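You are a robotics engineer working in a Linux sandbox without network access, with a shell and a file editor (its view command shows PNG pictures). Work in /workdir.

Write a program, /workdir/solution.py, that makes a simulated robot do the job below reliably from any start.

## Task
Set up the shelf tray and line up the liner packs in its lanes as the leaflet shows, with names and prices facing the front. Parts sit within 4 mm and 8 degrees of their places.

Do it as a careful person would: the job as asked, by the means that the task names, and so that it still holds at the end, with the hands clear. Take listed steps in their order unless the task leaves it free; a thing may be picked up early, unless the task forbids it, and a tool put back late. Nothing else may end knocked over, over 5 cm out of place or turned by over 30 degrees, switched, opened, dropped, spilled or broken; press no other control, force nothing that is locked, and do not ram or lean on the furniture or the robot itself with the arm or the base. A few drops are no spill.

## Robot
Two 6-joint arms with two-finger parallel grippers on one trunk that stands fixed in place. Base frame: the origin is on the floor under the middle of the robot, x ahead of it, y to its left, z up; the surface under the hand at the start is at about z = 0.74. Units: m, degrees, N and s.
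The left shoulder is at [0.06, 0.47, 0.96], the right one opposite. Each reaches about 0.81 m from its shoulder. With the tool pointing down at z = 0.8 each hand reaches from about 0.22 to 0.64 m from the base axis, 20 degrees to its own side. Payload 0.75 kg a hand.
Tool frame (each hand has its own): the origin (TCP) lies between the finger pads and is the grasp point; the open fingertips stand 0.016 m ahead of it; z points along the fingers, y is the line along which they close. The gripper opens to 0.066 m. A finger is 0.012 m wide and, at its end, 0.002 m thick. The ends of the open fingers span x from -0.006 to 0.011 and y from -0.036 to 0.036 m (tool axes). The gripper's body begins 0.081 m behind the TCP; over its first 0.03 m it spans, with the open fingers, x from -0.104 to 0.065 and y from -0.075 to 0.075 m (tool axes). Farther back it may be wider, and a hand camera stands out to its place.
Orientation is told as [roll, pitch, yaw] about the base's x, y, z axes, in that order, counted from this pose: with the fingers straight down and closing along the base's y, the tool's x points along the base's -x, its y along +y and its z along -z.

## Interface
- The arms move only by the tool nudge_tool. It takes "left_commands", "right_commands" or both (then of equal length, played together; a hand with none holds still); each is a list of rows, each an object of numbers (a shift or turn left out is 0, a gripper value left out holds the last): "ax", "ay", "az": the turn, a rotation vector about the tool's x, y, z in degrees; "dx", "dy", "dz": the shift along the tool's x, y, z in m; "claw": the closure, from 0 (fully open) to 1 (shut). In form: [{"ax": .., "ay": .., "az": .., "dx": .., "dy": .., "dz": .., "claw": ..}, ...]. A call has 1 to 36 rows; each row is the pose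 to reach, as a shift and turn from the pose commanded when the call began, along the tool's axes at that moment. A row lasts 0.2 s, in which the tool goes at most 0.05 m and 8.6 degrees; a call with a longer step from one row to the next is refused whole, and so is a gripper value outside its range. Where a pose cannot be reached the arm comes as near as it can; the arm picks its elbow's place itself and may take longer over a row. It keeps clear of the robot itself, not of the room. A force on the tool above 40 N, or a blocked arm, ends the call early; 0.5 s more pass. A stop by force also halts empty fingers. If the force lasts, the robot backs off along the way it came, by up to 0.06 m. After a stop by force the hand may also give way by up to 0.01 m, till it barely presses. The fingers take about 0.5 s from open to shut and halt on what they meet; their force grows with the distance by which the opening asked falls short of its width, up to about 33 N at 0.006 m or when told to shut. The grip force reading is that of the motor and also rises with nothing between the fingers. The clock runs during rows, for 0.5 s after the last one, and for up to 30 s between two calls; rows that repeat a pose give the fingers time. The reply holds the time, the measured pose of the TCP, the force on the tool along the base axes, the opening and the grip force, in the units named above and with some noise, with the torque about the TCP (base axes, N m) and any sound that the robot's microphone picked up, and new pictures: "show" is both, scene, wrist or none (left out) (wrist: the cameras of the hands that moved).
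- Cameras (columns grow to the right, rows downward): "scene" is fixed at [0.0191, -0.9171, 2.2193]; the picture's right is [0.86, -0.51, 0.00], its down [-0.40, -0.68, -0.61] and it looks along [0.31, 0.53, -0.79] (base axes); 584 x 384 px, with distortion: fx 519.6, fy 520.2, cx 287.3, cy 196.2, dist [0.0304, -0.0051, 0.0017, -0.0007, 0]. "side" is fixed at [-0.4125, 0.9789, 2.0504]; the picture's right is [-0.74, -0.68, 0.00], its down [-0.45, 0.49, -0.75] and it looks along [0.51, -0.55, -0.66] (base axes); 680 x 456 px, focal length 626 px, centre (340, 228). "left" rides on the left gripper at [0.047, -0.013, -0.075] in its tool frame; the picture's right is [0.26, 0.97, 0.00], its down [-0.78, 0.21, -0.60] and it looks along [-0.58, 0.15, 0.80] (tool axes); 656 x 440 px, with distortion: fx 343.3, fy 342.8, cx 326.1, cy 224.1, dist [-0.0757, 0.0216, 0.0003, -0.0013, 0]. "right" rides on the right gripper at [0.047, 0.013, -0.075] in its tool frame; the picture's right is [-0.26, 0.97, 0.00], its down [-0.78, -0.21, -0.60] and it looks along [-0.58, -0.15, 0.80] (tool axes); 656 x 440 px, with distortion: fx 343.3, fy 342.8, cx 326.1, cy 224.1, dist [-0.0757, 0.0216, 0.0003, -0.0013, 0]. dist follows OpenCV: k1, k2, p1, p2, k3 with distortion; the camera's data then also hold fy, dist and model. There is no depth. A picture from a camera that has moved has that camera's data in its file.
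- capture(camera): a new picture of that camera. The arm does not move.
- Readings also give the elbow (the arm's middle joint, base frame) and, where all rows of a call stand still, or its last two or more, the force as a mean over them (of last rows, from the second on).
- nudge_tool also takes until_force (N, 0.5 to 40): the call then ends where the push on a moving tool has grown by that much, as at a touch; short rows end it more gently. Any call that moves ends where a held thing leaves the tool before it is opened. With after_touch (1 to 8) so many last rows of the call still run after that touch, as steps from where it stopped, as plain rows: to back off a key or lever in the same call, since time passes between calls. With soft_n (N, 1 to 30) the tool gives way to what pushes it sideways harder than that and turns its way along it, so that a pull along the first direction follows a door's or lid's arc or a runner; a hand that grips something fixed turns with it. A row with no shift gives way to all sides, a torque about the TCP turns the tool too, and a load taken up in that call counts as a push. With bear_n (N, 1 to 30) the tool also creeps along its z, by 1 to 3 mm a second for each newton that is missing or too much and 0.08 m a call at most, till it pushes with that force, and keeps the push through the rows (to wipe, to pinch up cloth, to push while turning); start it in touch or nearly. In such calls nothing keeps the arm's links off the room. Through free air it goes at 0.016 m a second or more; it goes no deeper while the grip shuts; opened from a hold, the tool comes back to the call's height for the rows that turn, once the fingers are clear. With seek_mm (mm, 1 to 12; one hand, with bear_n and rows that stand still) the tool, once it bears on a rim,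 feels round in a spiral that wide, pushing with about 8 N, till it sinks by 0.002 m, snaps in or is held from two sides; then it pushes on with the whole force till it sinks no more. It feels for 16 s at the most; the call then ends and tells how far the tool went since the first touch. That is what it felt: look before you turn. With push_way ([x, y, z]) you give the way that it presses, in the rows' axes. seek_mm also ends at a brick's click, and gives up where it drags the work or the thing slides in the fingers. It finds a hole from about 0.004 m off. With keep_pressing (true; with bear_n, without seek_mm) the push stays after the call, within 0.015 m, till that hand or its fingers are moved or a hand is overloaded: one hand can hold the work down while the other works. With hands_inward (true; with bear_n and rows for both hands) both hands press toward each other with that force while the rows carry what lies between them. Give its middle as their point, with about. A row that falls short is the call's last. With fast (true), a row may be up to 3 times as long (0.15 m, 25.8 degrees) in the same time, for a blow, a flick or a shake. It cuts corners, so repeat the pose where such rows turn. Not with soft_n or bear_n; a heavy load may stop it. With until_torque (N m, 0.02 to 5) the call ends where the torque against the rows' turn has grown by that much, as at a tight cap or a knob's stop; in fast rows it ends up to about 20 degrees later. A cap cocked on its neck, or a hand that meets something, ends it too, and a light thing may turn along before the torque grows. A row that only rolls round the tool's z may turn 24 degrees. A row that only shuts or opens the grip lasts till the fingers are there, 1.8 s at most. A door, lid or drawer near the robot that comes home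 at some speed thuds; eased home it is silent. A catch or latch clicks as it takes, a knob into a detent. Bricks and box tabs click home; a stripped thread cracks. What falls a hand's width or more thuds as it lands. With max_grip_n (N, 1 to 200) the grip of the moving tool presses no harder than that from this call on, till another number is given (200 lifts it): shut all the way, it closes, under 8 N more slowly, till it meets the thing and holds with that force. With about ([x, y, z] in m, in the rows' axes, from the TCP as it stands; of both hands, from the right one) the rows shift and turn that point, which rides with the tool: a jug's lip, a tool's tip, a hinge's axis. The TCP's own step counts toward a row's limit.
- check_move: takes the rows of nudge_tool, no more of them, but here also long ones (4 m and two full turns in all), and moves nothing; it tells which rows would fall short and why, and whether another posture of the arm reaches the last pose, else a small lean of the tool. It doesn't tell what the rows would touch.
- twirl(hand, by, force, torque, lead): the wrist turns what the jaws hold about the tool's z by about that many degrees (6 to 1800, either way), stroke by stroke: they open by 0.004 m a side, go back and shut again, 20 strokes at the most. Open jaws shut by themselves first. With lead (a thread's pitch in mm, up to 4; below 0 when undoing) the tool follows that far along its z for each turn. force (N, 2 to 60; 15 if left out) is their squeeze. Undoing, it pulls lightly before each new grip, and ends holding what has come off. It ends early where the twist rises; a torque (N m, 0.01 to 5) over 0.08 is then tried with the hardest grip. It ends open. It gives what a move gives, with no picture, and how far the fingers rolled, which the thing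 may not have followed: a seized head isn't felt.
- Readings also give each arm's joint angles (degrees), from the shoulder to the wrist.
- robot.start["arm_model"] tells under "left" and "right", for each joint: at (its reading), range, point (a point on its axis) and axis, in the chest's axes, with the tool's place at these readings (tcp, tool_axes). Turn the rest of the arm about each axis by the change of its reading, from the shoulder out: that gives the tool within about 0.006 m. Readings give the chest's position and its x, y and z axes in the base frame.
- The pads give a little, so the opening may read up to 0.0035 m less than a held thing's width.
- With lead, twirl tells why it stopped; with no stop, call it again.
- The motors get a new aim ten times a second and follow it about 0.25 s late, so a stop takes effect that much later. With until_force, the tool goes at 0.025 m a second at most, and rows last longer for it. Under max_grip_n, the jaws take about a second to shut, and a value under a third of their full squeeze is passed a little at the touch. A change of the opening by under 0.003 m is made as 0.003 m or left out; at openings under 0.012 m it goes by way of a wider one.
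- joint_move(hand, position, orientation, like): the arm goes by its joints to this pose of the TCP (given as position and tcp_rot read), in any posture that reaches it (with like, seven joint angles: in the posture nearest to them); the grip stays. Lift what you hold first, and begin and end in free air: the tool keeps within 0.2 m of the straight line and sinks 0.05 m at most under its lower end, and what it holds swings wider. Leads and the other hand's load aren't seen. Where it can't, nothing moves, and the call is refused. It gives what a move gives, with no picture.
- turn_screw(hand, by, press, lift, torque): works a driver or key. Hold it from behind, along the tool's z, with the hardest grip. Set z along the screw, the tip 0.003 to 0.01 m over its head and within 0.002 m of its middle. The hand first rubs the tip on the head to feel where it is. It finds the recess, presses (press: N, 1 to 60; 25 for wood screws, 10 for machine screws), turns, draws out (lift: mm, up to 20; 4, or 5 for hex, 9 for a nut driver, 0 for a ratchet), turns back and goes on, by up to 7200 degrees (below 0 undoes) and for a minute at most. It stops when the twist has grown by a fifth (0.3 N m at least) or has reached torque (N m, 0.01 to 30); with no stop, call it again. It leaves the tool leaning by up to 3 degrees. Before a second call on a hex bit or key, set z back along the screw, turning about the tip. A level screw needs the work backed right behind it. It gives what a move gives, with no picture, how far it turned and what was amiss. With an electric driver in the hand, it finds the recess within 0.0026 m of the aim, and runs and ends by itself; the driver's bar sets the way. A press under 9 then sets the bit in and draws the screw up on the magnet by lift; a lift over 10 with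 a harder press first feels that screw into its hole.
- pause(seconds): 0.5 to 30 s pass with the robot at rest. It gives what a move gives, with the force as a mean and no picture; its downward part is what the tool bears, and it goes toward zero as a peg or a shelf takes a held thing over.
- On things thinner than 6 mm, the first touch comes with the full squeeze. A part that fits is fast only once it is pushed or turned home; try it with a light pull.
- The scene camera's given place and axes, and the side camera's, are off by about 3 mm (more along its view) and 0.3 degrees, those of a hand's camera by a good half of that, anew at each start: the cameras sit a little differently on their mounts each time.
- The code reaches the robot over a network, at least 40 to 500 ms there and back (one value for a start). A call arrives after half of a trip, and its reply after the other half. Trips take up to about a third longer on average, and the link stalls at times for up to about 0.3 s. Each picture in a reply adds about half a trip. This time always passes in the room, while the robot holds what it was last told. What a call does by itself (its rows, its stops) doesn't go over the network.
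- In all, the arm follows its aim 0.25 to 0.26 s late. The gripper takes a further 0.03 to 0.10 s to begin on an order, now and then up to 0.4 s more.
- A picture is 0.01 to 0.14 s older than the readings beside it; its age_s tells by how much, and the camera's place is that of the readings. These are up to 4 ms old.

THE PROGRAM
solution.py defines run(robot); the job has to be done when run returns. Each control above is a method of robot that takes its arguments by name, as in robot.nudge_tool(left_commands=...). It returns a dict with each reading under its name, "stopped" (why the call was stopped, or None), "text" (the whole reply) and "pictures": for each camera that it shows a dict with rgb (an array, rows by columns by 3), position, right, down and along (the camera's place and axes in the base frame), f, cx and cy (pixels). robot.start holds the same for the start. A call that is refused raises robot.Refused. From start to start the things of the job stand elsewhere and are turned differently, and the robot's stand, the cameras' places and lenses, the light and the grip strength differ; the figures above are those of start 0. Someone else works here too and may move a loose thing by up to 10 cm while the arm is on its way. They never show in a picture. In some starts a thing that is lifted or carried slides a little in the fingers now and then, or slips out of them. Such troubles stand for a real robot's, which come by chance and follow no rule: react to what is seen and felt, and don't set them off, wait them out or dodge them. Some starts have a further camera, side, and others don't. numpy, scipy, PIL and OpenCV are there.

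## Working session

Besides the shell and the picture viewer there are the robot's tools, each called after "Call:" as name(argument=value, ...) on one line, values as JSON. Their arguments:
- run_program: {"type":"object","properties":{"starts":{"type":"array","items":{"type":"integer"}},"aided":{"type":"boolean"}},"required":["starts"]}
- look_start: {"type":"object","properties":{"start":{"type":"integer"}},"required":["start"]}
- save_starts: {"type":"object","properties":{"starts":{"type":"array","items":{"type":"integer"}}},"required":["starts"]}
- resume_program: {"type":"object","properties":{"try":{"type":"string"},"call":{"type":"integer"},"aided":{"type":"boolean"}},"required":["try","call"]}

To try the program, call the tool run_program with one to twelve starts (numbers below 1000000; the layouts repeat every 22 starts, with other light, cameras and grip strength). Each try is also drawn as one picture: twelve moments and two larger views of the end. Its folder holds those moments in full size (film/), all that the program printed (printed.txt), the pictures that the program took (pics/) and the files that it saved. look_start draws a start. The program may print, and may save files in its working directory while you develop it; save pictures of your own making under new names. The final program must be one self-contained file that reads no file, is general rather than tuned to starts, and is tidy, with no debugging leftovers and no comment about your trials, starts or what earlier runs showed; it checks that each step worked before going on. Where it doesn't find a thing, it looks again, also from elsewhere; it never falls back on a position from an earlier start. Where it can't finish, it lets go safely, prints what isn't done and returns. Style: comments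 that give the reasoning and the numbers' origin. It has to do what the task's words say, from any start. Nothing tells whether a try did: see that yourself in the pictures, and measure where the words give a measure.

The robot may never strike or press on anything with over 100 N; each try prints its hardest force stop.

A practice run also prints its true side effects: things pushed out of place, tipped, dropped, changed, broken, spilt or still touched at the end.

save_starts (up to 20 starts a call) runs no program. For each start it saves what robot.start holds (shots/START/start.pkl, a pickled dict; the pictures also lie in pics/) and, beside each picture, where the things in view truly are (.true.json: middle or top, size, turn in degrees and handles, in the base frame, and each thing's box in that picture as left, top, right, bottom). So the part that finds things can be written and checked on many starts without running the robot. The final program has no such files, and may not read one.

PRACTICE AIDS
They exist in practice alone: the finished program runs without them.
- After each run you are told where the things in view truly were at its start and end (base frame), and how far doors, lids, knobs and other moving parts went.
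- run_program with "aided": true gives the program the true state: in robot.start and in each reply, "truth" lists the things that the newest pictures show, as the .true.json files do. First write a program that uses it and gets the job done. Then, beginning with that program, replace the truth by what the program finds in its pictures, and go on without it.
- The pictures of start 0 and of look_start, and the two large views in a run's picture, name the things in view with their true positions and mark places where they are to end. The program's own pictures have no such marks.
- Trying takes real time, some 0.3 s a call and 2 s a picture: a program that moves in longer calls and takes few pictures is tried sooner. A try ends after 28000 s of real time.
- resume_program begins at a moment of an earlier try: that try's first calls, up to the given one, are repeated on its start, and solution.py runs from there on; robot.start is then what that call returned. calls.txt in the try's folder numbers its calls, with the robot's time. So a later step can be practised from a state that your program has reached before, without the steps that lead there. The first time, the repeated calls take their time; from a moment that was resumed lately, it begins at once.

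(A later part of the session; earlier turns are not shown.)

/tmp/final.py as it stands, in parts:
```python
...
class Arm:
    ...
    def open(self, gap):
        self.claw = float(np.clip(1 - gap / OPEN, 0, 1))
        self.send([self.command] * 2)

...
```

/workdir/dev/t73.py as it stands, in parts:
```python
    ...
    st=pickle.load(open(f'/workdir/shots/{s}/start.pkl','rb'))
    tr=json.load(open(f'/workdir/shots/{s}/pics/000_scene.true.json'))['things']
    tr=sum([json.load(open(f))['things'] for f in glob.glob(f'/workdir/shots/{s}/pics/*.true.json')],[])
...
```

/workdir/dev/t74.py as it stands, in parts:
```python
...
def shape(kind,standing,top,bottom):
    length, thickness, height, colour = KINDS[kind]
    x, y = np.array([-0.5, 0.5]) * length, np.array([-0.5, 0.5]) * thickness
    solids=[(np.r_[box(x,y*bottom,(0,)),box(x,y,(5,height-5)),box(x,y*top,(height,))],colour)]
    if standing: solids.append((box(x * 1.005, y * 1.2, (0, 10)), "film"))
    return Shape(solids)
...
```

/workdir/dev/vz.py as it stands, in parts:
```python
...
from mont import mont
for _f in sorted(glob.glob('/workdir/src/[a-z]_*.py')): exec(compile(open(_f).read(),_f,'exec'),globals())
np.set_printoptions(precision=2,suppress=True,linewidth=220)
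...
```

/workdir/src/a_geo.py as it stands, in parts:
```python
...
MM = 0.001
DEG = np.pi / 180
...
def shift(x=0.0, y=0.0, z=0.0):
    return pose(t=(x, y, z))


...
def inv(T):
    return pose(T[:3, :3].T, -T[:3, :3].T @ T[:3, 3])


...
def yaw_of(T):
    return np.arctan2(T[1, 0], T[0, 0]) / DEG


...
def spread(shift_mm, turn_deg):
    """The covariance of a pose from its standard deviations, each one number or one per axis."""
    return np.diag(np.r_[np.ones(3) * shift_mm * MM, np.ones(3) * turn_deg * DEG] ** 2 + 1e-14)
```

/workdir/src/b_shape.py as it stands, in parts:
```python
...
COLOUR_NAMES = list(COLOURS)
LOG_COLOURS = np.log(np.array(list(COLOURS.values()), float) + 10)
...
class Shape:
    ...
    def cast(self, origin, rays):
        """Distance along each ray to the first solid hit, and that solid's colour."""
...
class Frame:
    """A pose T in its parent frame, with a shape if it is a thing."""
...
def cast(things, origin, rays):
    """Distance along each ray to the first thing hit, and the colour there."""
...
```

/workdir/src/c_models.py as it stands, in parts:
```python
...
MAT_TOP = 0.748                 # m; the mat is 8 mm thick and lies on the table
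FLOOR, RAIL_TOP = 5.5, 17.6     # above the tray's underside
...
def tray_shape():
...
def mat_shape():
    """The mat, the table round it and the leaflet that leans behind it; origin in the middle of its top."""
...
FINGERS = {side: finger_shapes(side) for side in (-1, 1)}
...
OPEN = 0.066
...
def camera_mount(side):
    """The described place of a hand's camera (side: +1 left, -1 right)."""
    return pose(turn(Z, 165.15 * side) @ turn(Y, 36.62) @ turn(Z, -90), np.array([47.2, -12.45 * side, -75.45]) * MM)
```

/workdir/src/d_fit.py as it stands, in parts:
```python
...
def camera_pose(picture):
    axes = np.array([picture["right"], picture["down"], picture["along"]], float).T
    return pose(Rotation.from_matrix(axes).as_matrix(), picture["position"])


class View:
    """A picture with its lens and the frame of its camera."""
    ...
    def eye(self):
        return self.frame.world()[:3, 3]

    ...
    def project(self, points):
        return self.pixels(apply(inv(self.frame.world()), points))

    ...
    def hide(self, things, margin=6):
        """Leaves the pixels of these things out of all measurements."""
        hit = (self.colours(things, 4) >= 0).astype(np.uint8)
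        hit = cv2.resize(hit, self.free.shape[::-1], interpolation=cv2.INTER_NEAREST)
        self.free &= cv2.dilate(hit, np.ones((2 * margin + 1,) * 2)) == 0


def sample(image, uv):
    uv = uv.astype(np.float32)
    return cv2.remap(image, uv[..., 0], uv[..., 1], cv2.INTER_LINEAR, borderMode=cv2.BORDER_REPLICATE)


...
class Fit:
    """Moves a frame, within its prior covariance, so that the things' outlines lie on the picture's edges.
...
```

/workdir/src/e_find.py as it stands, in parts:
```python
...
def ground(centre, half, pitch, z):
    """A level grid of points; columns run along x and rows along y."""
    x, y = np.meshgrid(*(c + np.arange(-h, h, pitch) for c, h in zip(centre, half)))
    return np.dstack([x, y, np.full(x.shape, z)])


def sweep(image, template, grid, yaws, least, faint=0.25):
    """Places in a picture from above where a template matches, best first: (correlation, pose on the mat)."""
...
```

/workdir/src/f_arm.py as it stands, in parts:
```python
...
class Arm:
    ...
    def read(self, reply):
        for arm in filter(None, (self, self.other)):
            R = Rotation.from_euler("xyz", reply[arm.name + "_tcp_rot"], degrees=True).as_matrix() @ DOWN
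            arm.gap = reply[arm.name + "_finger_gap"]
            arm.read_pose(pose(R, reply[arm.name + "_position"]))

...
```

View /tmp/m.png

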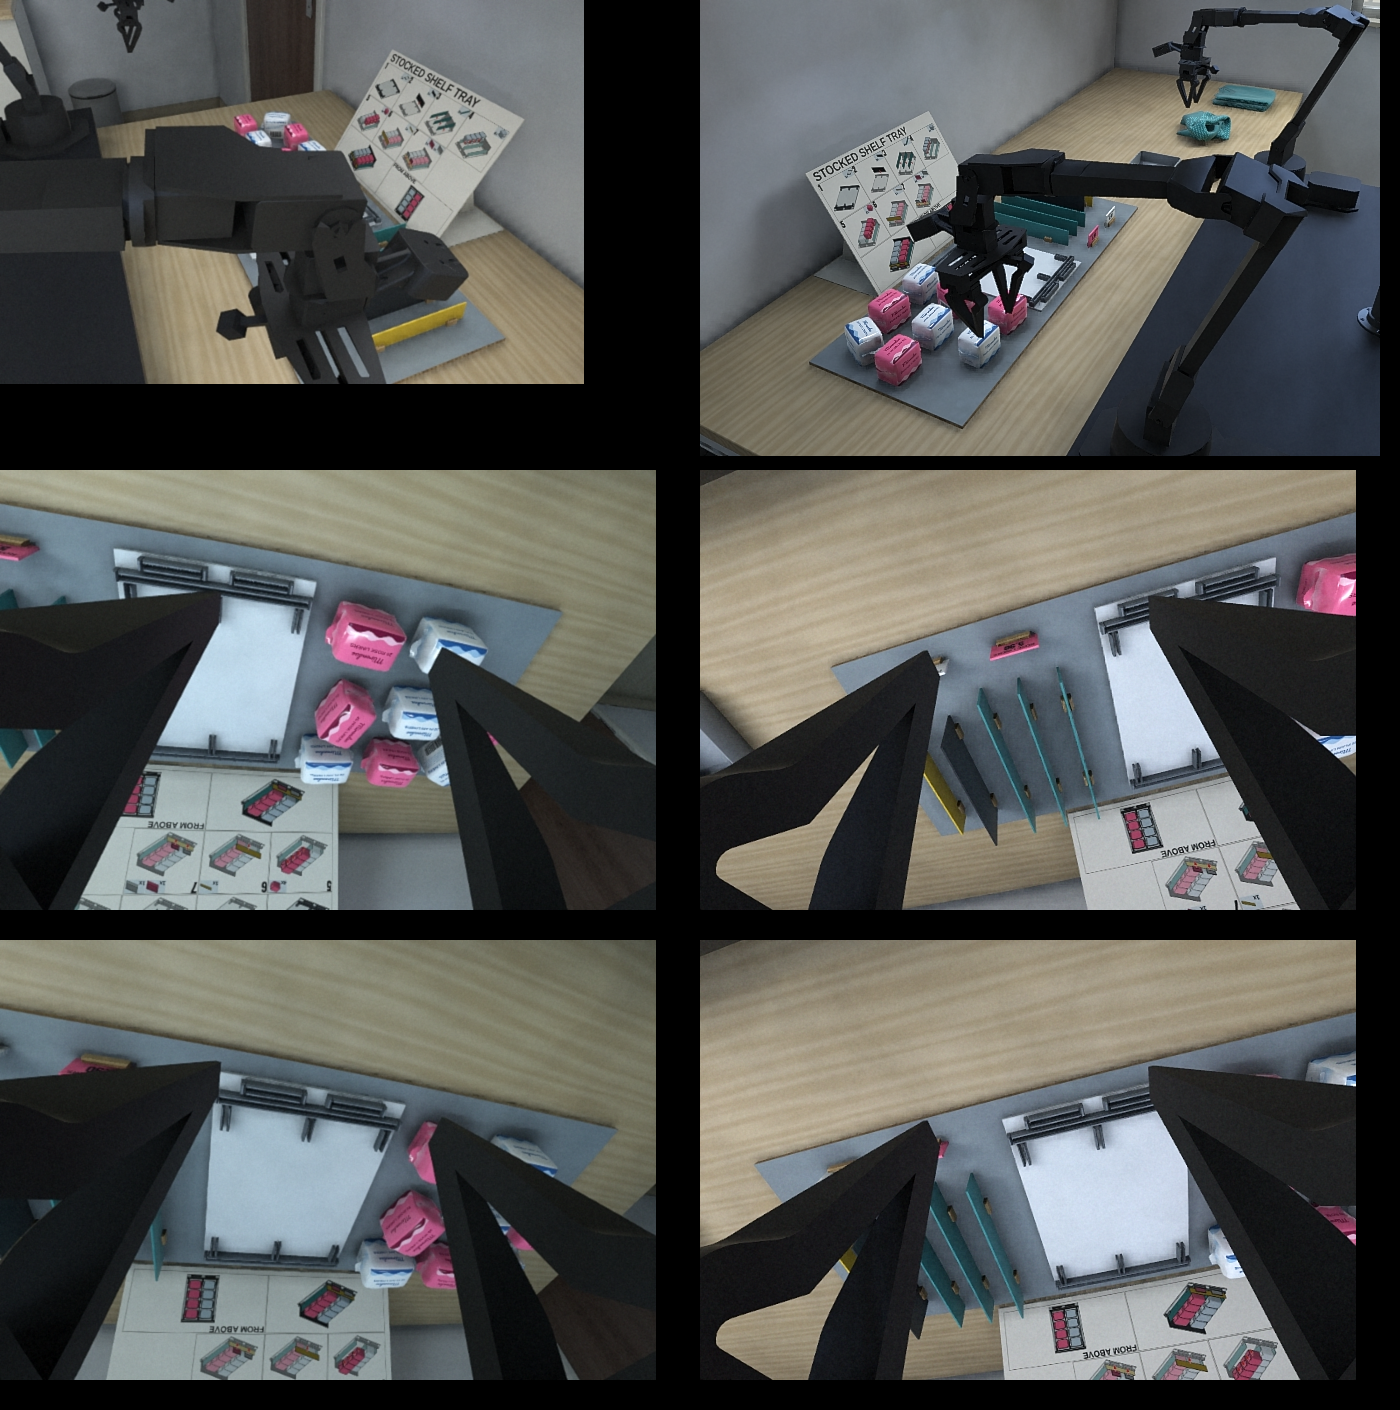

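```bash
cd /workdir && cat src/f_arm.py; sed -n 200,235p src/d_fit.py; ls shots | tr '\n' ' '; grep -ln find_tray dev/*.py
```

```text
# ---------------------------------------------------------------- the arms

# The arms' build, as in robot.start["arm_model"]. Joint angles (degrees) are counted alike for both arms.
SHOULDER = np.array([0.06, 0.47, 0.96])
UPPER, FORE, HAND, BEND = 0.30594, 0.3, 0.1997, 11.31
FLANGE = np.array([[0.0, 0, 1], [0, 1, 0], [-1, 0, 0]])
# Inside the joints' ranges. An elbow straighter than 39 degrees turns the joints' friction into a force reading
# near the 40 N stop, and a wrist straighter than 18 is close to its singular pose.
LOW = np.array([-120, -70, 39, -110, 18, -165])
HIGH = np.array([120, 66, 140, 110, 118, 165])
SLACK = np.array([8, 4, 8, 8, 7, 8])    # how far a move that was planned inside these limits may still pass them
LIFT = 85 * MM          # carries a part's underside over the tallest one, the 70 mm back plate
# Spread of what the readings don't know: joint zeros (degrees), the shoulder's place (m) and lean (degrees),
# sag of joints 2 to 5 (degrees per N m), lengths of upper arm and forearm, and the fingers' place (m).
UNKNOWN = np.r_[[2.5] * 6, [7 * MM] * 3, [0.3] * 2, [0.3] * 4, [1.5 * MM] * 5]
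RANDOM = np.random.default_rng(0)


class Stuck(Exception):
    """A step that can't be done."""


def chain(side, q, stretch=(0, 0)):
    """The poses of upper arm, forearm and tool; the links run along their x."""
    upper = pose(turn(Z, q[0]) @ turn(Y, q[1] + BEND - 90), SHOULDER * (1, side, 1))
    fore = upper @ pose(turn(Y, q[2] - BEND), (UPPER + stretch[0]) * X)
    wrist = pose(turn(X, q[3]) @ turn(Y, q[4]) @ turn(X, q[5]) @ FLANGE, (FORE + stretch[1]) * X)
    return upper, fore, fore @ wrist @ shift(z=HAND)


def solve(side, T):
    """Joint angles for one tool pose or an array of them; out of reach, the elbow comes out straight."""
    x, y, z = (T[..., :3, k] for k in range(3))
    w = T[..., :3, 3] - HAND * z - SHOULDER * (1, side, 1)
    swing, d = np.arctan2(w[..., 1], w[..., 0]), np.linalg.norm(w, axis=-1)
    bend = np.arccos(np.clip((d * d - UPPER ** 2 - FORE ** 2) / (2 * UPPER * FORE), -1, 1))
    lean = np.arccos(w[..., 2] / d) - np.arctan2(FORE * np.sin(bend), UPPER + FORE * np.cos(bend))
    ahead = np.stack([np.sin(lean + bend) * np.cos(swing), np.sin(lean + bend) * np.sin(swing), np.cos(lean + bend)], -1)
    across = np.stack([-np.sin(swing), np.cos(swing), 0 * swing], -1)
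    q = [swing, lean - BEND * DEG, bend + BEND * DEG,
         np.arctan2((across * z).sum(-1), (np.cross(across, ahead) * z).sum(-1)),
         np.arccos(np.clip((ahead * z).sum(-1), -1, 1)), np.arctan2((ahead * y).sum(-1), -(ahead * x).sum(-1))]
    return np.stack(q, -1) / DEG


def levers(side, q):
    """How far out the elbow, the wrist and the tool's direction bear on joints 2 to 5 under gravity."""
    upper, fore, tool = chain(side, q)
    axes = np.array([upper[:3, 1], upper[:3, 1], fore[:3, 0], fore[:3, :3] @ turn(X, q[3])[:, 1]])
    return axes @ np.cross(Z, [UPPER * upper[:3, 0], FORE * fore[:3, 0], tool[:3, 2]]).T


def true_pose(side, q, errors):
    zero, place, lean, sag, stretch, tip = np.split(errors, [6, 9, 11, 15, 17])
    # Torque (N m) from about 1 kg each of upper arm, forearm and hand.
    torque = (levers(side, q) * [(24, 14, 0.8), (0, 14, 0.8), (0, 0, 0.8), (0, 0, 0.8)]).sum(1)
    shoulder = shift(*SHOULDER * (1, side, 1))
    stand = shoulder @ pose(turn(np.r_[lean, 0], 1), place) @ inv(shoulder)
    return stand @ chain(side, q + zero + np.r_[0, sag * torque, 0], stretch)[2] @ shift(*tip)


def play(side, q):
    """Where each joint comes to rest from its command: the middle, and how far it trails that either way.

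    Gravity sets the middle and friction the trail, which grows with the shoulder's load (fitted to slow sweeps).
    """
    arms = levers(side, q)
    load = arms[0] @ (1, 0.75, 0.07) - 0.4
    return (np.array([0, 1.33 + 3.2 * load, 0.45, 0.5 * arms[2, 2], -0.08 + 0.6 * arms[3, 2], 0]),
            np.array([0.16, 1.15 + 1.9 * load, 0.43, 0.17, 0.28, 0.18]))


class Arm:
    """An arm that is steered by where its tool truly is."""

    def __init__(self, robot, name):
        self.robot, self.name, self.side = robot, name, 1 if name == "left" else -1
        self.shoulder = SHOULDER * (1, self.side, 1)
        self.errors, self.doubt = np.zeros(len(UNKNOWN)), np.diag(UNKNOWN ** 2)
        self.tool, self.mount = Frame(np.eye(4)), camera_mount(self.side)
        self.bias = np.zeros((2, 6))        # what play() misses of the middle and of the trail
        self.drag = np.zeros(6)             # how far a load holds the joints back
        self.other, self.claw, self.stop = None, 0.0, None
        self.whim = 0       # chance in the choice of poses, so that a step that failed is tried another way
        self.held, self.origin = None, None     # the part in the fingers, and where it stood
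        self.read(robot.start)
        self.command, self.command_known = self.q, False
        self.lens = self.view(robot.start["pictures"][name])
        # The place given with a picture is that of the readings, but for a fixed shift in the base frame.
        given = camera_pose(robot.start["pictures"][name])
        self.camera_shift = given[:3, 3] - (chain(self.side, self.q)[2] @ self.mount)[:3, 3]

    def read(self, reply):
        for arm in filter(None, (self, self.other)):
            R = Rotation.from_euler("xyz", reply[arm.name + "_tcp_rot"], degrees=True).as_matrix() @ DOWN
            arm.gap = reply[arm.name + "_finger_gap"]
            arm.read_pose(pose(R, reply[arm.name + "_position"]))

    def read_pose(self, T):
        self.q = solve(self.side, T)
        self.tool.T = self.pose_at(self.q)

    def pose_at(self, q):
        return true_pose(self.side, q, self.errors)

    def joints(self, T):
        """The joint readings at which the tool truly has this pose."""
        aim = shift(*-self.errors[6:9]) @ T
        for _ in range(4):
            q = solve(self.side, aim) - self.errors[:6]
            aim = T @ inv(self.pose_at(q)) @ aim
        return q

    def strain(self, T):
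        """A cost for each of an array of tool poses: low with room to spare, infinite beyond the limits."""
        q = solve(self.side, shift(*-self.errors[6:9]) @ T) - self.errors[:6]
        room = np.minimum(q - LOW, HIGH - q)
        cost = 2 * (np.maximum(1 - room / (10, 6, 14, 20, 15, 25), 0) ** 2).sum(-1)
        # The wrist keeps off the trunk, and the hand's body off the robot's stand (check_move: x 0.175, z 0.86).
        wrist = T[..., :3, 3] - HAND * T[..., :3, 2]
        x, _, z = np.moveaxis(T[..., :3, :3] @ box((-115, 65), (-75, 75), (-125, -81)).T + T[..., :3, 3:], -2, 0)
        clear = (np.hypot(wrist[..., 0], wrist[..., 1]) > 0.22) & ((x > 0.185) | (z > 0.885)).all(-1)
        return np.where((room.min(-1) > 0) & clear, cost + self.whim * RANDOM.random(cost.shape), np.inf)

    def hand(self, T=None, gap=None):
        """The hand as things, now or at another pose: both fingertips, both knuckles, the body."""
        tool, gap = Frame(self.tool.T if T is None else T), self.gap if gap is None else gap
        fingers = [Frame(shift(y=s * gap / 2), tool, FINGERS[s][k]) for k in (0, 1) for s in (-1, 1)]
        return fingers + [Frame(np.eye(4), tool, BODY)]

    def limbs(self, q=None):
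        """The whole arm as things, with what it holds."""
        q = self.q if q is None else q
        T = self.pose_at(q)
        things = self.hand(T) + [Frame(link, None, LINK) for link in chain(self.side, q)[:2]]
        return things + ([Frame(T @ self.held.T, None, self.held.shape)] if self.held else [])

    # ------------------------------------------------------------ seeing

    def picture(self):
        """A new picture. Its camera data update the pose, since the wrist creeps a little after a move."""
        picture = self.robot.capture(camera=self.name)["pictures"][self.name]
        self.read_pose(shift(*-self.camera_shift) @ camera_pose(picture) @ inv(camera_mount(self.side)))
        return picture

    def view(self, picture=None):
        view = View(picture or self.picture(), Frame(self.mount, Frame(self.tool.T)))
        view.hide(self.hand()[:4])
        return view

    def fit_mount(self, pictures):
        """Finds the camera's place on the hand from the open fingers, which stay sharp in the pictures' mean."""
        mean = dict(pictures[0], rgb=np.mean([p["rgb"] for p in pictures], 0))
        view, hand = View(mean, Frame(camera_mount(self.side))), self.hand(np.eye(4), OPEN)
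        view.hide([Frame(finger.T, None, Shape([(finger.shape.corners[:8], "robot")])) for finger in hand[2:4]])
        backdrop = Frame(np.eye(4), None, Shape([(box((-3e3, 3e3), (-3e3, 3e3), (500, 510)), "mat")], 9.0))
        good = Fit(view, hand[:2], hand[:2] + [backdrop], view.frame, spread(1.4, 0.12), least=0.5).good
        self.mount = view.frame.T
        return good

    def learn(self, picture, q, tray, scene):
        """Improves the estimate of the arm's errors from a picture of the tray (a Kalman filter's step)."""
        self.tool.T = T = self.pose_at(q)
        view = self.view(picture)
        G = np.array([difference(T, true_pose(self.side, q, self.errors + 1e-3 * e)) / (1e-3 * e.sum())
                      for e in np.diag(UNKNOWN)]).T
        prior = G @ self.doubt @ G.T + spread(0.2, 0.04)
        fit = Fit(view, [tray], scene, view.frame.parent, prior, least=0.7)
        good = fit.good and fit.count > 120
        if good:
            gain = self.doubt @ G.T @ np.linalg.inv(prior)
            change = gain @ fit.moved
            self.errors = self.errors + change
            # A twentieth of the change stays in doubt, as the step is only linear.
            self.doubt = self.doubt - gain @ (prior - fit.covariance) @ gain.T + np.diag((change / 20) ** 2)
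        self.tool.T = self.pose_at(self.q)
        return good

    # ------------------------------------------------------------ moving

    def jump(self, q):
        """Moves by joint_move, after which the commanded pose is known exactly. For free air only."""
        T = chain(self.side, q)[2]
        angles = Rotation.from_matrix(T[:3, :3] @ DOWN).as_euler("xyz", degrees=True)
        like = np.insert(q * (-self.side, 1, 1, -self.side, 1, -self.side), 2, 0)
        reply = self.robot.joint_move(hand=self.name, position=T[:3, 3].tolist(), orientation=angles.tolist(),
                                      like=like.tolist())
        self.read(reply)
        self.command, self.command_known = (self.q, False) if reply["stopped"] else (q, True)

    def send(self, commands, **options):
        """Plays joint commands as rows of nudge_tool. Returns whether all of them ran."""
        rows, at = [], self.command
        for command in commands:
            x = difference(chain(self.side, at)[2], chain(self.side, command)[2])
            n = int(max(np.linalg.norm(x[:3]) / 0.04, np.linalg.norm(x[3:]) / (7.5 * DEG))) + 1     # a row's limits
            rows += list(np.linspace(at, command, n + 1)[1:])
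            at = command
        for first in range(0, len(rows), 36):
            start, part = chain(self.side, self.command)[2], rows[first:first + 36]
            steps = [difference(start, chain(self.side, q)[2]) / (1, 1, 1, DEG, DEG, DEG) for q in part]
            plain = [dict(zip(("dx", "dy", "dz", "ax", "ay", "az"), x.tolist()), claw=self.claw) for x in steps]
            reply = self.robot.nudge_tool(**{self.name + "_commands": plain}, **options)
            self.read(reply)
            self.command, self.stop = part[-1], reply["stopped"]
            if self.stop:       # the next rows count from where the tool has come to rest
                self.command, self.command_known = self.q, False
                return False
            if any("out of reach" in key for key in reply):
                self.command, self.command_known = self.q - play(self.side, self.q)[0], False
                raise Stuck(f"the {self.name} arm falls short")
        return True

    def follow(self, path, learn=True):
        """Leads the joints through these readings, each commanded beyond its aim by the play of its direction."""
        moves = np.abs(path - self.q).max(0) > (0.05, 0.08, 0.1, 0.15, 0.15, 0.15)      # else not worth a move
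        q, commands = self.q, []
        for aim in np.where(moves, path, self.q):
            way = np.sign(aim - q)
            middle, trail = play(self.side, aim)
            middle = middle + self.drag + self.bias[0]
            lag = middle - way * (trail + self.bias[1])
            commands += [aim - lag] if commands else [q - lag, aim - lag]       # takes up the play before moving
            q = aim
        # The last row puts each command in the middle of its play, where the joint neither creeps nor is jogged.
        if not self.send(commands + commands[-1:] * 2 + [q - middle]):
            return False
        if learn:       # slowly, since most of a single miss is chance
            self.bias += 0.07 * np.clip(self.q - q, -0.4, 0.4) * [np.abs(way), -way]
        return True

    def line(self, T, pace=15 * MM, learn=True):
        """Moves the tool straight to a pose, by pace a row."""
        start, x = self.tool.T, difference(self.tool.T, T)
        n = int(max(np.linalg.norm(x[:3]) / pace, np.linalg.norm(x[3:]) / (5 * DEG))) + 1
        path = np.array([self.joints(start @ step(x * (k + 1) / n)) for k in range(n)])
        if (np.minimum(path - LOW, HIGH - path) < np.minimum(np.minimum(self.q - LOW, HIGH - self.q) - 1, -SLACK)).any():
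            raise Stuck(f"the {self.name} arm doesn't reach")
        return self.follow(path, learn)

    def miss(self, T, points):
        """How far points that ride with the tool (tool axes) are from where they would be with the tool at T."""
        return apply(self.tool.T, points) - apply(T, points)

    def settle(self, T, points, within, pace=15 * MM):
        """Moves to a pose in free air and corrects until the points are within that distance, seen from above."""
        for _ in range(5):
            self.line(T, pace)
            miss = self.miss(T, points)
            blocked = self.stop or miss[:, 2].max() > 9 * MM       # free moves end up to 6 mm high
            if blocked or (np.linalg.norm(miss[:, :2], axis=1).max() < within and np.abs(miss[:, 2]).max() < 2 * within):
                break
        return not self.stop and np.linalg.norm(miss, axis=1).max() < 4 * within

    def lift(self, up):
        """Raises the tool by that much."""
        try:
            self.line(shift(z=up) @ self.tool.T)
        except Stuck:       # at full stretch the hand only rises if it also comes back
            self.line(shift(*up * (Z + unit(self.shoulder - self.tool.T[:3, 3]) / 4)) @ self.tool.T)

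    def rise(self):
        """Lifts the fingertips, and what they hold, until they are over all parts."""
        for _ in range(4):      # friction in the joints can stop a move
            lowest = min(apply(thing.world(), thing.shape.corners)[:, 2].min()
                         for thing in filter(None, self.hand()[:2] + [self.held]))
            if lowest > MAT_TOP + LIFT - 10 * MM:
                return
            self.lift(MAT_TOP + LIFT - lowest)
        raise Stuck(f"the {self.name} hand doesn't come up")

    def grips(self, span):
        """Whether the opening fits a part of that size: a 3 mm plate reads 1.9 mm, and empty fingers 0."""
        return max(span - 9 * MM, 0.8 * MM) < self.gap < span + 5.5 * MM

    def open_to(self, gap):
        self.claw = float(np.clip(1 - gap / OPEN, 0, 1))
        self.send([self.command] * 2)

    def shut(self, force):
        self.claw = 1.0
        self.send([self.command] * 4, max_grip_n=force)

        def score(candidates, k):
            blur = max(min(scatter / 4, 6) * 0.78 ** k, 1.3)
            image = cv2.GaussianBlur(logs, (0, 0), blur)
            gradient = np.dstack([cv2.Sobel(image, -1, 1, 0), cv2.Sobel(image, -1, 0, 1)]) * self.view.free[..., None]
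            gradient[[0, -1]] = gradient[:, [0, -1]] = 0
            u = np.clip(uv[:, 0] + candidates @ J[:, 0].T + 0.5, 0, w - 1).astype(int)
            v = np.clip(uv[:, 1] + candidates @ J[:, 1].T + 0.5, 0, h - 1).astype(int)
            # Sobel's gain is 8; a blurred edge of the expected contrast has the slope 0.4 / blur.
            match = np.einsum("pnc,nc->pn", gradient[v, u], weights) * (blur / 3.2)
            return np.clip(match, -0.15, 0.6).sum(1)

        if scatter > 1.5:
            self.frame.T = self.start @ step(self.root @ evolve(score, 3000 if scatter > 10 else 800, 600, 8))

    def refine(self, reach):
        outline = self.outline
        outline.measure(reach)
        for _ in range(4):
            uv, J = outline.linearise(self.frame)
            J, r = np.einsum("ni,nik->nk", outline.normal, J) @ self.root, ((uv - outline.edge) * outline.normal).sum(1)
            # Neighbouring points err alike, so each counts as if it were half the reach off.
            w = outline.clarity / (1 + (r / (0.3 * reach)) ** 2) ** 2 / (0.5 * reach) ** 2
            left = np.linalg.inv(np.eye(6) + J.T @ (J * w[:, None]))
            slope = np.linalg.solve(self.root, difference(self.start, self.frame.T)) + J.T @ (w * r)
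            self.frame.T = self.frame.T @ step(-self.root @ left @ slope)
        self.covariance = self.root @ left @ self.root.T


def fit_print(view, pack, scene, prior, least_seen=0.6):
    """Moves a pack so that the print on its top matches the picture. Returns the correlation, or 0 if poor."""
    root, start, others = np.linalg.cholesky(prior), pack.world(), [t for t in scene if t is not pack]
    to_camera = inv(view.frame.world()) @ start
    pixels_per_mm = view.f[0] * MM / np.linalg.norm(apply(to_camera, pack.height * Z))

    def matcher(blur, pitch, at, channel, waves_only=False):
0 1 10 11 12 13 14 15 16 17 18 19 2 3 4 5 6 7 8 9 dev/t23.py
```

```bash
cd /workdir && cat dev/t23.py; cat mk.sh; cat > dev/t130.py <<'E'
import sys,json,numpy as np,cv2,pickle
from PIL import Image
src=''.join(open(f).read() for f in sorted(__import__('glob').glob('/workdir/src/[a-z]_*.py')))
exec(src)
def load(p):
    d=json.load(open(p+'.json')); d['rgb']=np.array(Image.open(p+'.png').convert('RGB')); return d
for n in ['000_scene','000_side','003_scene','004_side','007_left','011_right','015_left','019_right']:
    pic=load('/workdir/runs/052_start127/pics/'+n)
    view=View(pic)
    if 'left' in n or 'right' in n:
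        side=1 if 'left' in n else -1
        tool=Frame(camera_pose(pic)@inv(camera_mount(side)))
        view.hide([Frame(shift(y=s*OPEN/2),tool,FINGERS[s][k]) for k in (0,1) for s in (-1,1)])
    tray=Frame(np.eye(4),None,tray_shape()); mat=Frame(np.eye(4),tray,mat_shape()); scene=[tray,mat]
    pitch = 4 * MM
    model = ground((0, 0), (0.162, 0.118), pitch / 2, 0)
    colour = tray.shape.cast(5 * Z, model.reshape(-1, 3) - 5 * Z)[1].reshape(model.shape[:2])
    template = LOG_COLOURS[np.where(colour < 0, COLOUR_NAMES.index("mat"), colour), 2]
    template = cv2.resize(cv2.GaussianBlur(template, (0, 0), 1.5), None, fx=0.5, fy=0.5, interpolation=cv2.INTER_AREA)
    grid = ground((0.55, 0), (0.4, 0.6), pitch, MAT_TOP + FLOOR * MM)
    image = np.log(sample(view.rgb[..., 2], view.project(grid)) + 10)
    c=sweep(image, template, grid, range(-30, 31, 3), 0.3)[:4]
    print(n)
    for m,T in c:
        tray.T=T
        f=Fit(view,[tray],scene,tray,spread((6,6,.1),(.01,.01,2)))
        tray.T=T
        g=Fit(view,[tray],scene,tray,spread((10,10,10),(3,3,2)))
        print('  %.2f'%m,np.round(T[:2,3],3),round(yaw_of(T)),'planar %.2f %d'%(f.share,f.count),'free %.2f %d'%(g.share,g.count),np.round(g.moved/[MM,MM,MM,DEG,DEG,DEG],1))
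E
python3 dev/t130.py
```

```text
from vz import *
import kin
TS=tray_shape();MS=mat_shape()
for st in range(0):
    s=pickle.load(open(f'shots/{st}/start.pkl','rb'));tr=json.load(open(glob.glob(f'shots/{st}/**/*scene*.true.json',recursive=True)[0]))
    tr=tr if isinstance(tr,list) else tr['things']
    y0=[t['centre'][1] for t in tr if 'back plate' in t['name']][0]+.3135
    out=[]
    for c in('scene','side'):
        if c not in s['pictures']: continue
        tray=Frame(np.eye(4),None,TS);mat=Frame(shift(.002),tray,MS)
        v=View(s['pictures'][c]);t0=time.time();T=tray.T if not find_tray(v,tray,[tray,mat]) else tray.T
        out.append(np.r_[(T[:2,3]-(.55,y0))/MM,yaw_of(T)])
    print(st,out,round(time.time()-t0,2))
mounts=pickle.load(open('dev/mounts.pkl','rb'))
par,Ws,C=pickle.load(open('dev/t18.pkl','rb'))
for st in(0,5):
    L=pickle.load(open(f'runs/007_start{st}/log.pkl','rb'))
    packs=[t for t in {tuple(t['centre']):t for l in L for t in l[3].get('truth',[])}.values() if 'pack' in t['name']]
    tray=Frame(shift(.55,.05,MAT_TOP),None,TS);mat=Frame(shift(.552,.05,MAT_TOP),None,MS)
    for (s,H),i,W in Ws:
        if s!=st: continue
        r=[r for t,h,qc,r in L if t=='cal' and h==H and h in r['pictures']][i]
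        tool=Frame(W@shift(z=.1));v=View(r['pictures'][H],Frame(mounts[st,H],tool))
        v.hide([Frame(shift(y=s*r[H+'_finger_gap']/2),tool,sh) for s in(-1,1) for sh in FINGERS[s]])
        t0=time.time();P=find_packs(v,[tray,mat]);t1=time.time();Q=find_plates(v,[tray,mat],list(KINDS)[:5]);t2=time.time();Q=[]
        o=[]
        for p in P:
            t=min(packs,key=lambda t:np.linalg.norm(t['centre'][:2]-p.T[:2,3]))
            o.append((p.kind[0]+t['name'][0],np.round(mmdeg(difference(flat(*t['centre'][:2],MAT_TOP,t['yaw']),p.T))[[0,1,5]],1).tolist(),np.round(p.note,2).tolist()))
        print(st,H[0],i,round(t1-t0,1),round(t2-t1,1),o,[(p.kind[:7],np.round([*(p.T[:2,3]-(.55,.05))/MM,yaw_of(p.T)],1).tolist()) for p in Q])
#!/bin/bash
# mk.sh 'python text defining run'
cd /workdir; cat src/[a-z]_*.py dev/harness.py > solution.py; echo "$1" >> solution.py; python3 -c "import ast;ast.parse(open('solution.py').read())"
000_scene
  0.90 [0.554 0.052] 0 planar 0.98 142 free 0.98 147 [-2.5  0.1  0.5  0.  -0.  -0.2]
  0.87 [0.553 0.052] -3 planar 0.97 139 free 0.99 143 [-1.2 -0.1  0.5  0.1 -0.   2.6]
  0.85 [0.551 0.052] 3 planar 0.98 143 free 0.98 140 [ 0.2  0.3  0.2  0.1  0.  -3.1]
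  0.81 [0.551 0.048] -6 planar 0.97 144 free 0.99 147 [ 0.1  4.2  0.2  0.1 -0.1  5.5]
000_side
  0.82 [0.55  0.048] 0 planar 0.93 107 free 0.90 108 [ 1.   3.1 -2.4 -0.1  0.1 -0.1]
  0.80 [0.549 0.048] -3 planar 0.93 112 free 0.91 107 [ 1.9  3.4 -2.  -0.   0.2  2.7]
  0.78 [0.551 0.048] 3 planar 0.93 113 free 0.92 107 [ 0.7  1.  -3.9 -0.1 -0.  -2.8]
  0.74 [0.551 0.052] -6 planar 0.90 106 free 0.91 107 [-1.6  0.3 -1.1  0.   0.3  5.5]
003_scene
  0.65 [0.83  0.041] -15 planar 0.20 26 free 0.17 21 [-2.7 -2.  -1.9  0.6  0.9  0.3]
  0.65 [0.829 0.043] -12 planar 0.17 21 free 0.22 28 [ 0.2 -1.5 -3.   1.8  0.2 -0.3]
  0.64 [0.829 0.049] -9 planar 0.16 18 free 0.18 21 [-2.4 -2.  -4.2  1.1  0.5 -0.3]
  0.64 [0.828 0.04 ] -18 planar 0.18 22 free 0.18 22 [ 2.7 -3.8 -7.5 -1.5  1.4  1.1]
004_side
  0.56 [ 0.366 -0.314] 24 planar 0.36 38 free 0.35 37 [ 2.   1.8  1.8  0.4 -0.3 -0.6]
  0.56 [ 0.368 -0.313] 27 planar 0.37 35 free 0.28 28 [-12.4   1.3  -0.5  -0.7  -1.7  -0.7]
  0.56 [ 0.367 -0.315] 21 planar 0.35 36 free 0.30 31 [-1.  -0.5  0.2  0.4  0.7 -0. ]
  0.55 [0.291 0.136] -6 planar 0.18 28 free 0.22 33 [ 1.2 -0.  -1.4 -1.4  0.7  0.1]
007_left
  0.58 [ 0.252 -0.242] 9 planar 0.21 10 free 0.20 9 [ 5.3  0.1  0.9  0.1 -0.1 -0.2]
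  0.57 [ 0.252 -0.235] 12 planar 0.15 7 free 0.12 6 [ 5.3  0.   0.7  0.1 -0.1 -0.3]
  0.57 [ 0.259 -0.296] 6 planar 0.22 4 free 0.21 5 [ 2.   0.7 -0.1 -0.  -0.1 -0. ]
  0.57 [ 0.26 -0.28] 3 planar 0.14 3 free 0.13 3 [-4.1  1.1 -1.7 -0.4  0.4  0.6]
011_right
  0.65 [ 0.337 -0.385] 12 planar 0.04 4 free 0.09 9 [-1.8  2.4  3.5 -0.2 -0.  -0.6]
  0.64 [ 0.338 -0.4  ] 15 planar 0.05 5 free 0.04 5 [ 2.1 -0.4 -0.1  0.2 -0.2 -0.4]
  0.64 [ 0.342 -0.401] 9 planar 0.03 3 free 0.05 5 [-7.1 -2.6  0.6 -1.1 -1.2 -0.2]
  0.63 [ 0.335 -0.378] 9 planar 0.04 4 free 0.08 8 [0.7 5.2 5.4 0.1 0.9 0.2]
015_left
  0.79 [0.542 0.012] 0 planar 0.43 127 free 0.99 287 [ 1.2  2.1 -5.6 -5.4  1.5  0.5]
  0.78 [0.541 0.016] 3 planar 0.42 125 free 0.99 290 [ 1.9 -1.5 -5.5 -5.4  1.6 -2.5]
  0.77 [0.542 0.008] -3 planar 0.44 130 free 0.99 288 [ 0.5  5.7 -5.5 -5.5  1.4  3.5]
  0.74 [0.542 0.005] -6 planar 0.44 134 free 0.99 287 [-0.2  9.3 -5.6 -5.5  1.2  6.5]
019_right
  0.66 [0.586 0.044] 0 planar 0.39 84 free 0.98 234 [-8.2  4.4 12.4 -2.7 -5.2  0.1]
  0.66 [0.584 0.046] 3 planar 0.39 85 free 0.99 236 [-5.7  2.8 12.5 -2.8 -5.1 -2.9]
  0.65 [0.588 0.042] -3 planar 0.39 84 free 0.97 234 [-10.8   5.8  12.4  -2.6  -5.2   3.1]
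  0.64 [0.586 0.036] -6 planar 0.36 77 free 0.98 238 [-9.4 11.  12.6 -2.3 -5.4  6.1]
```

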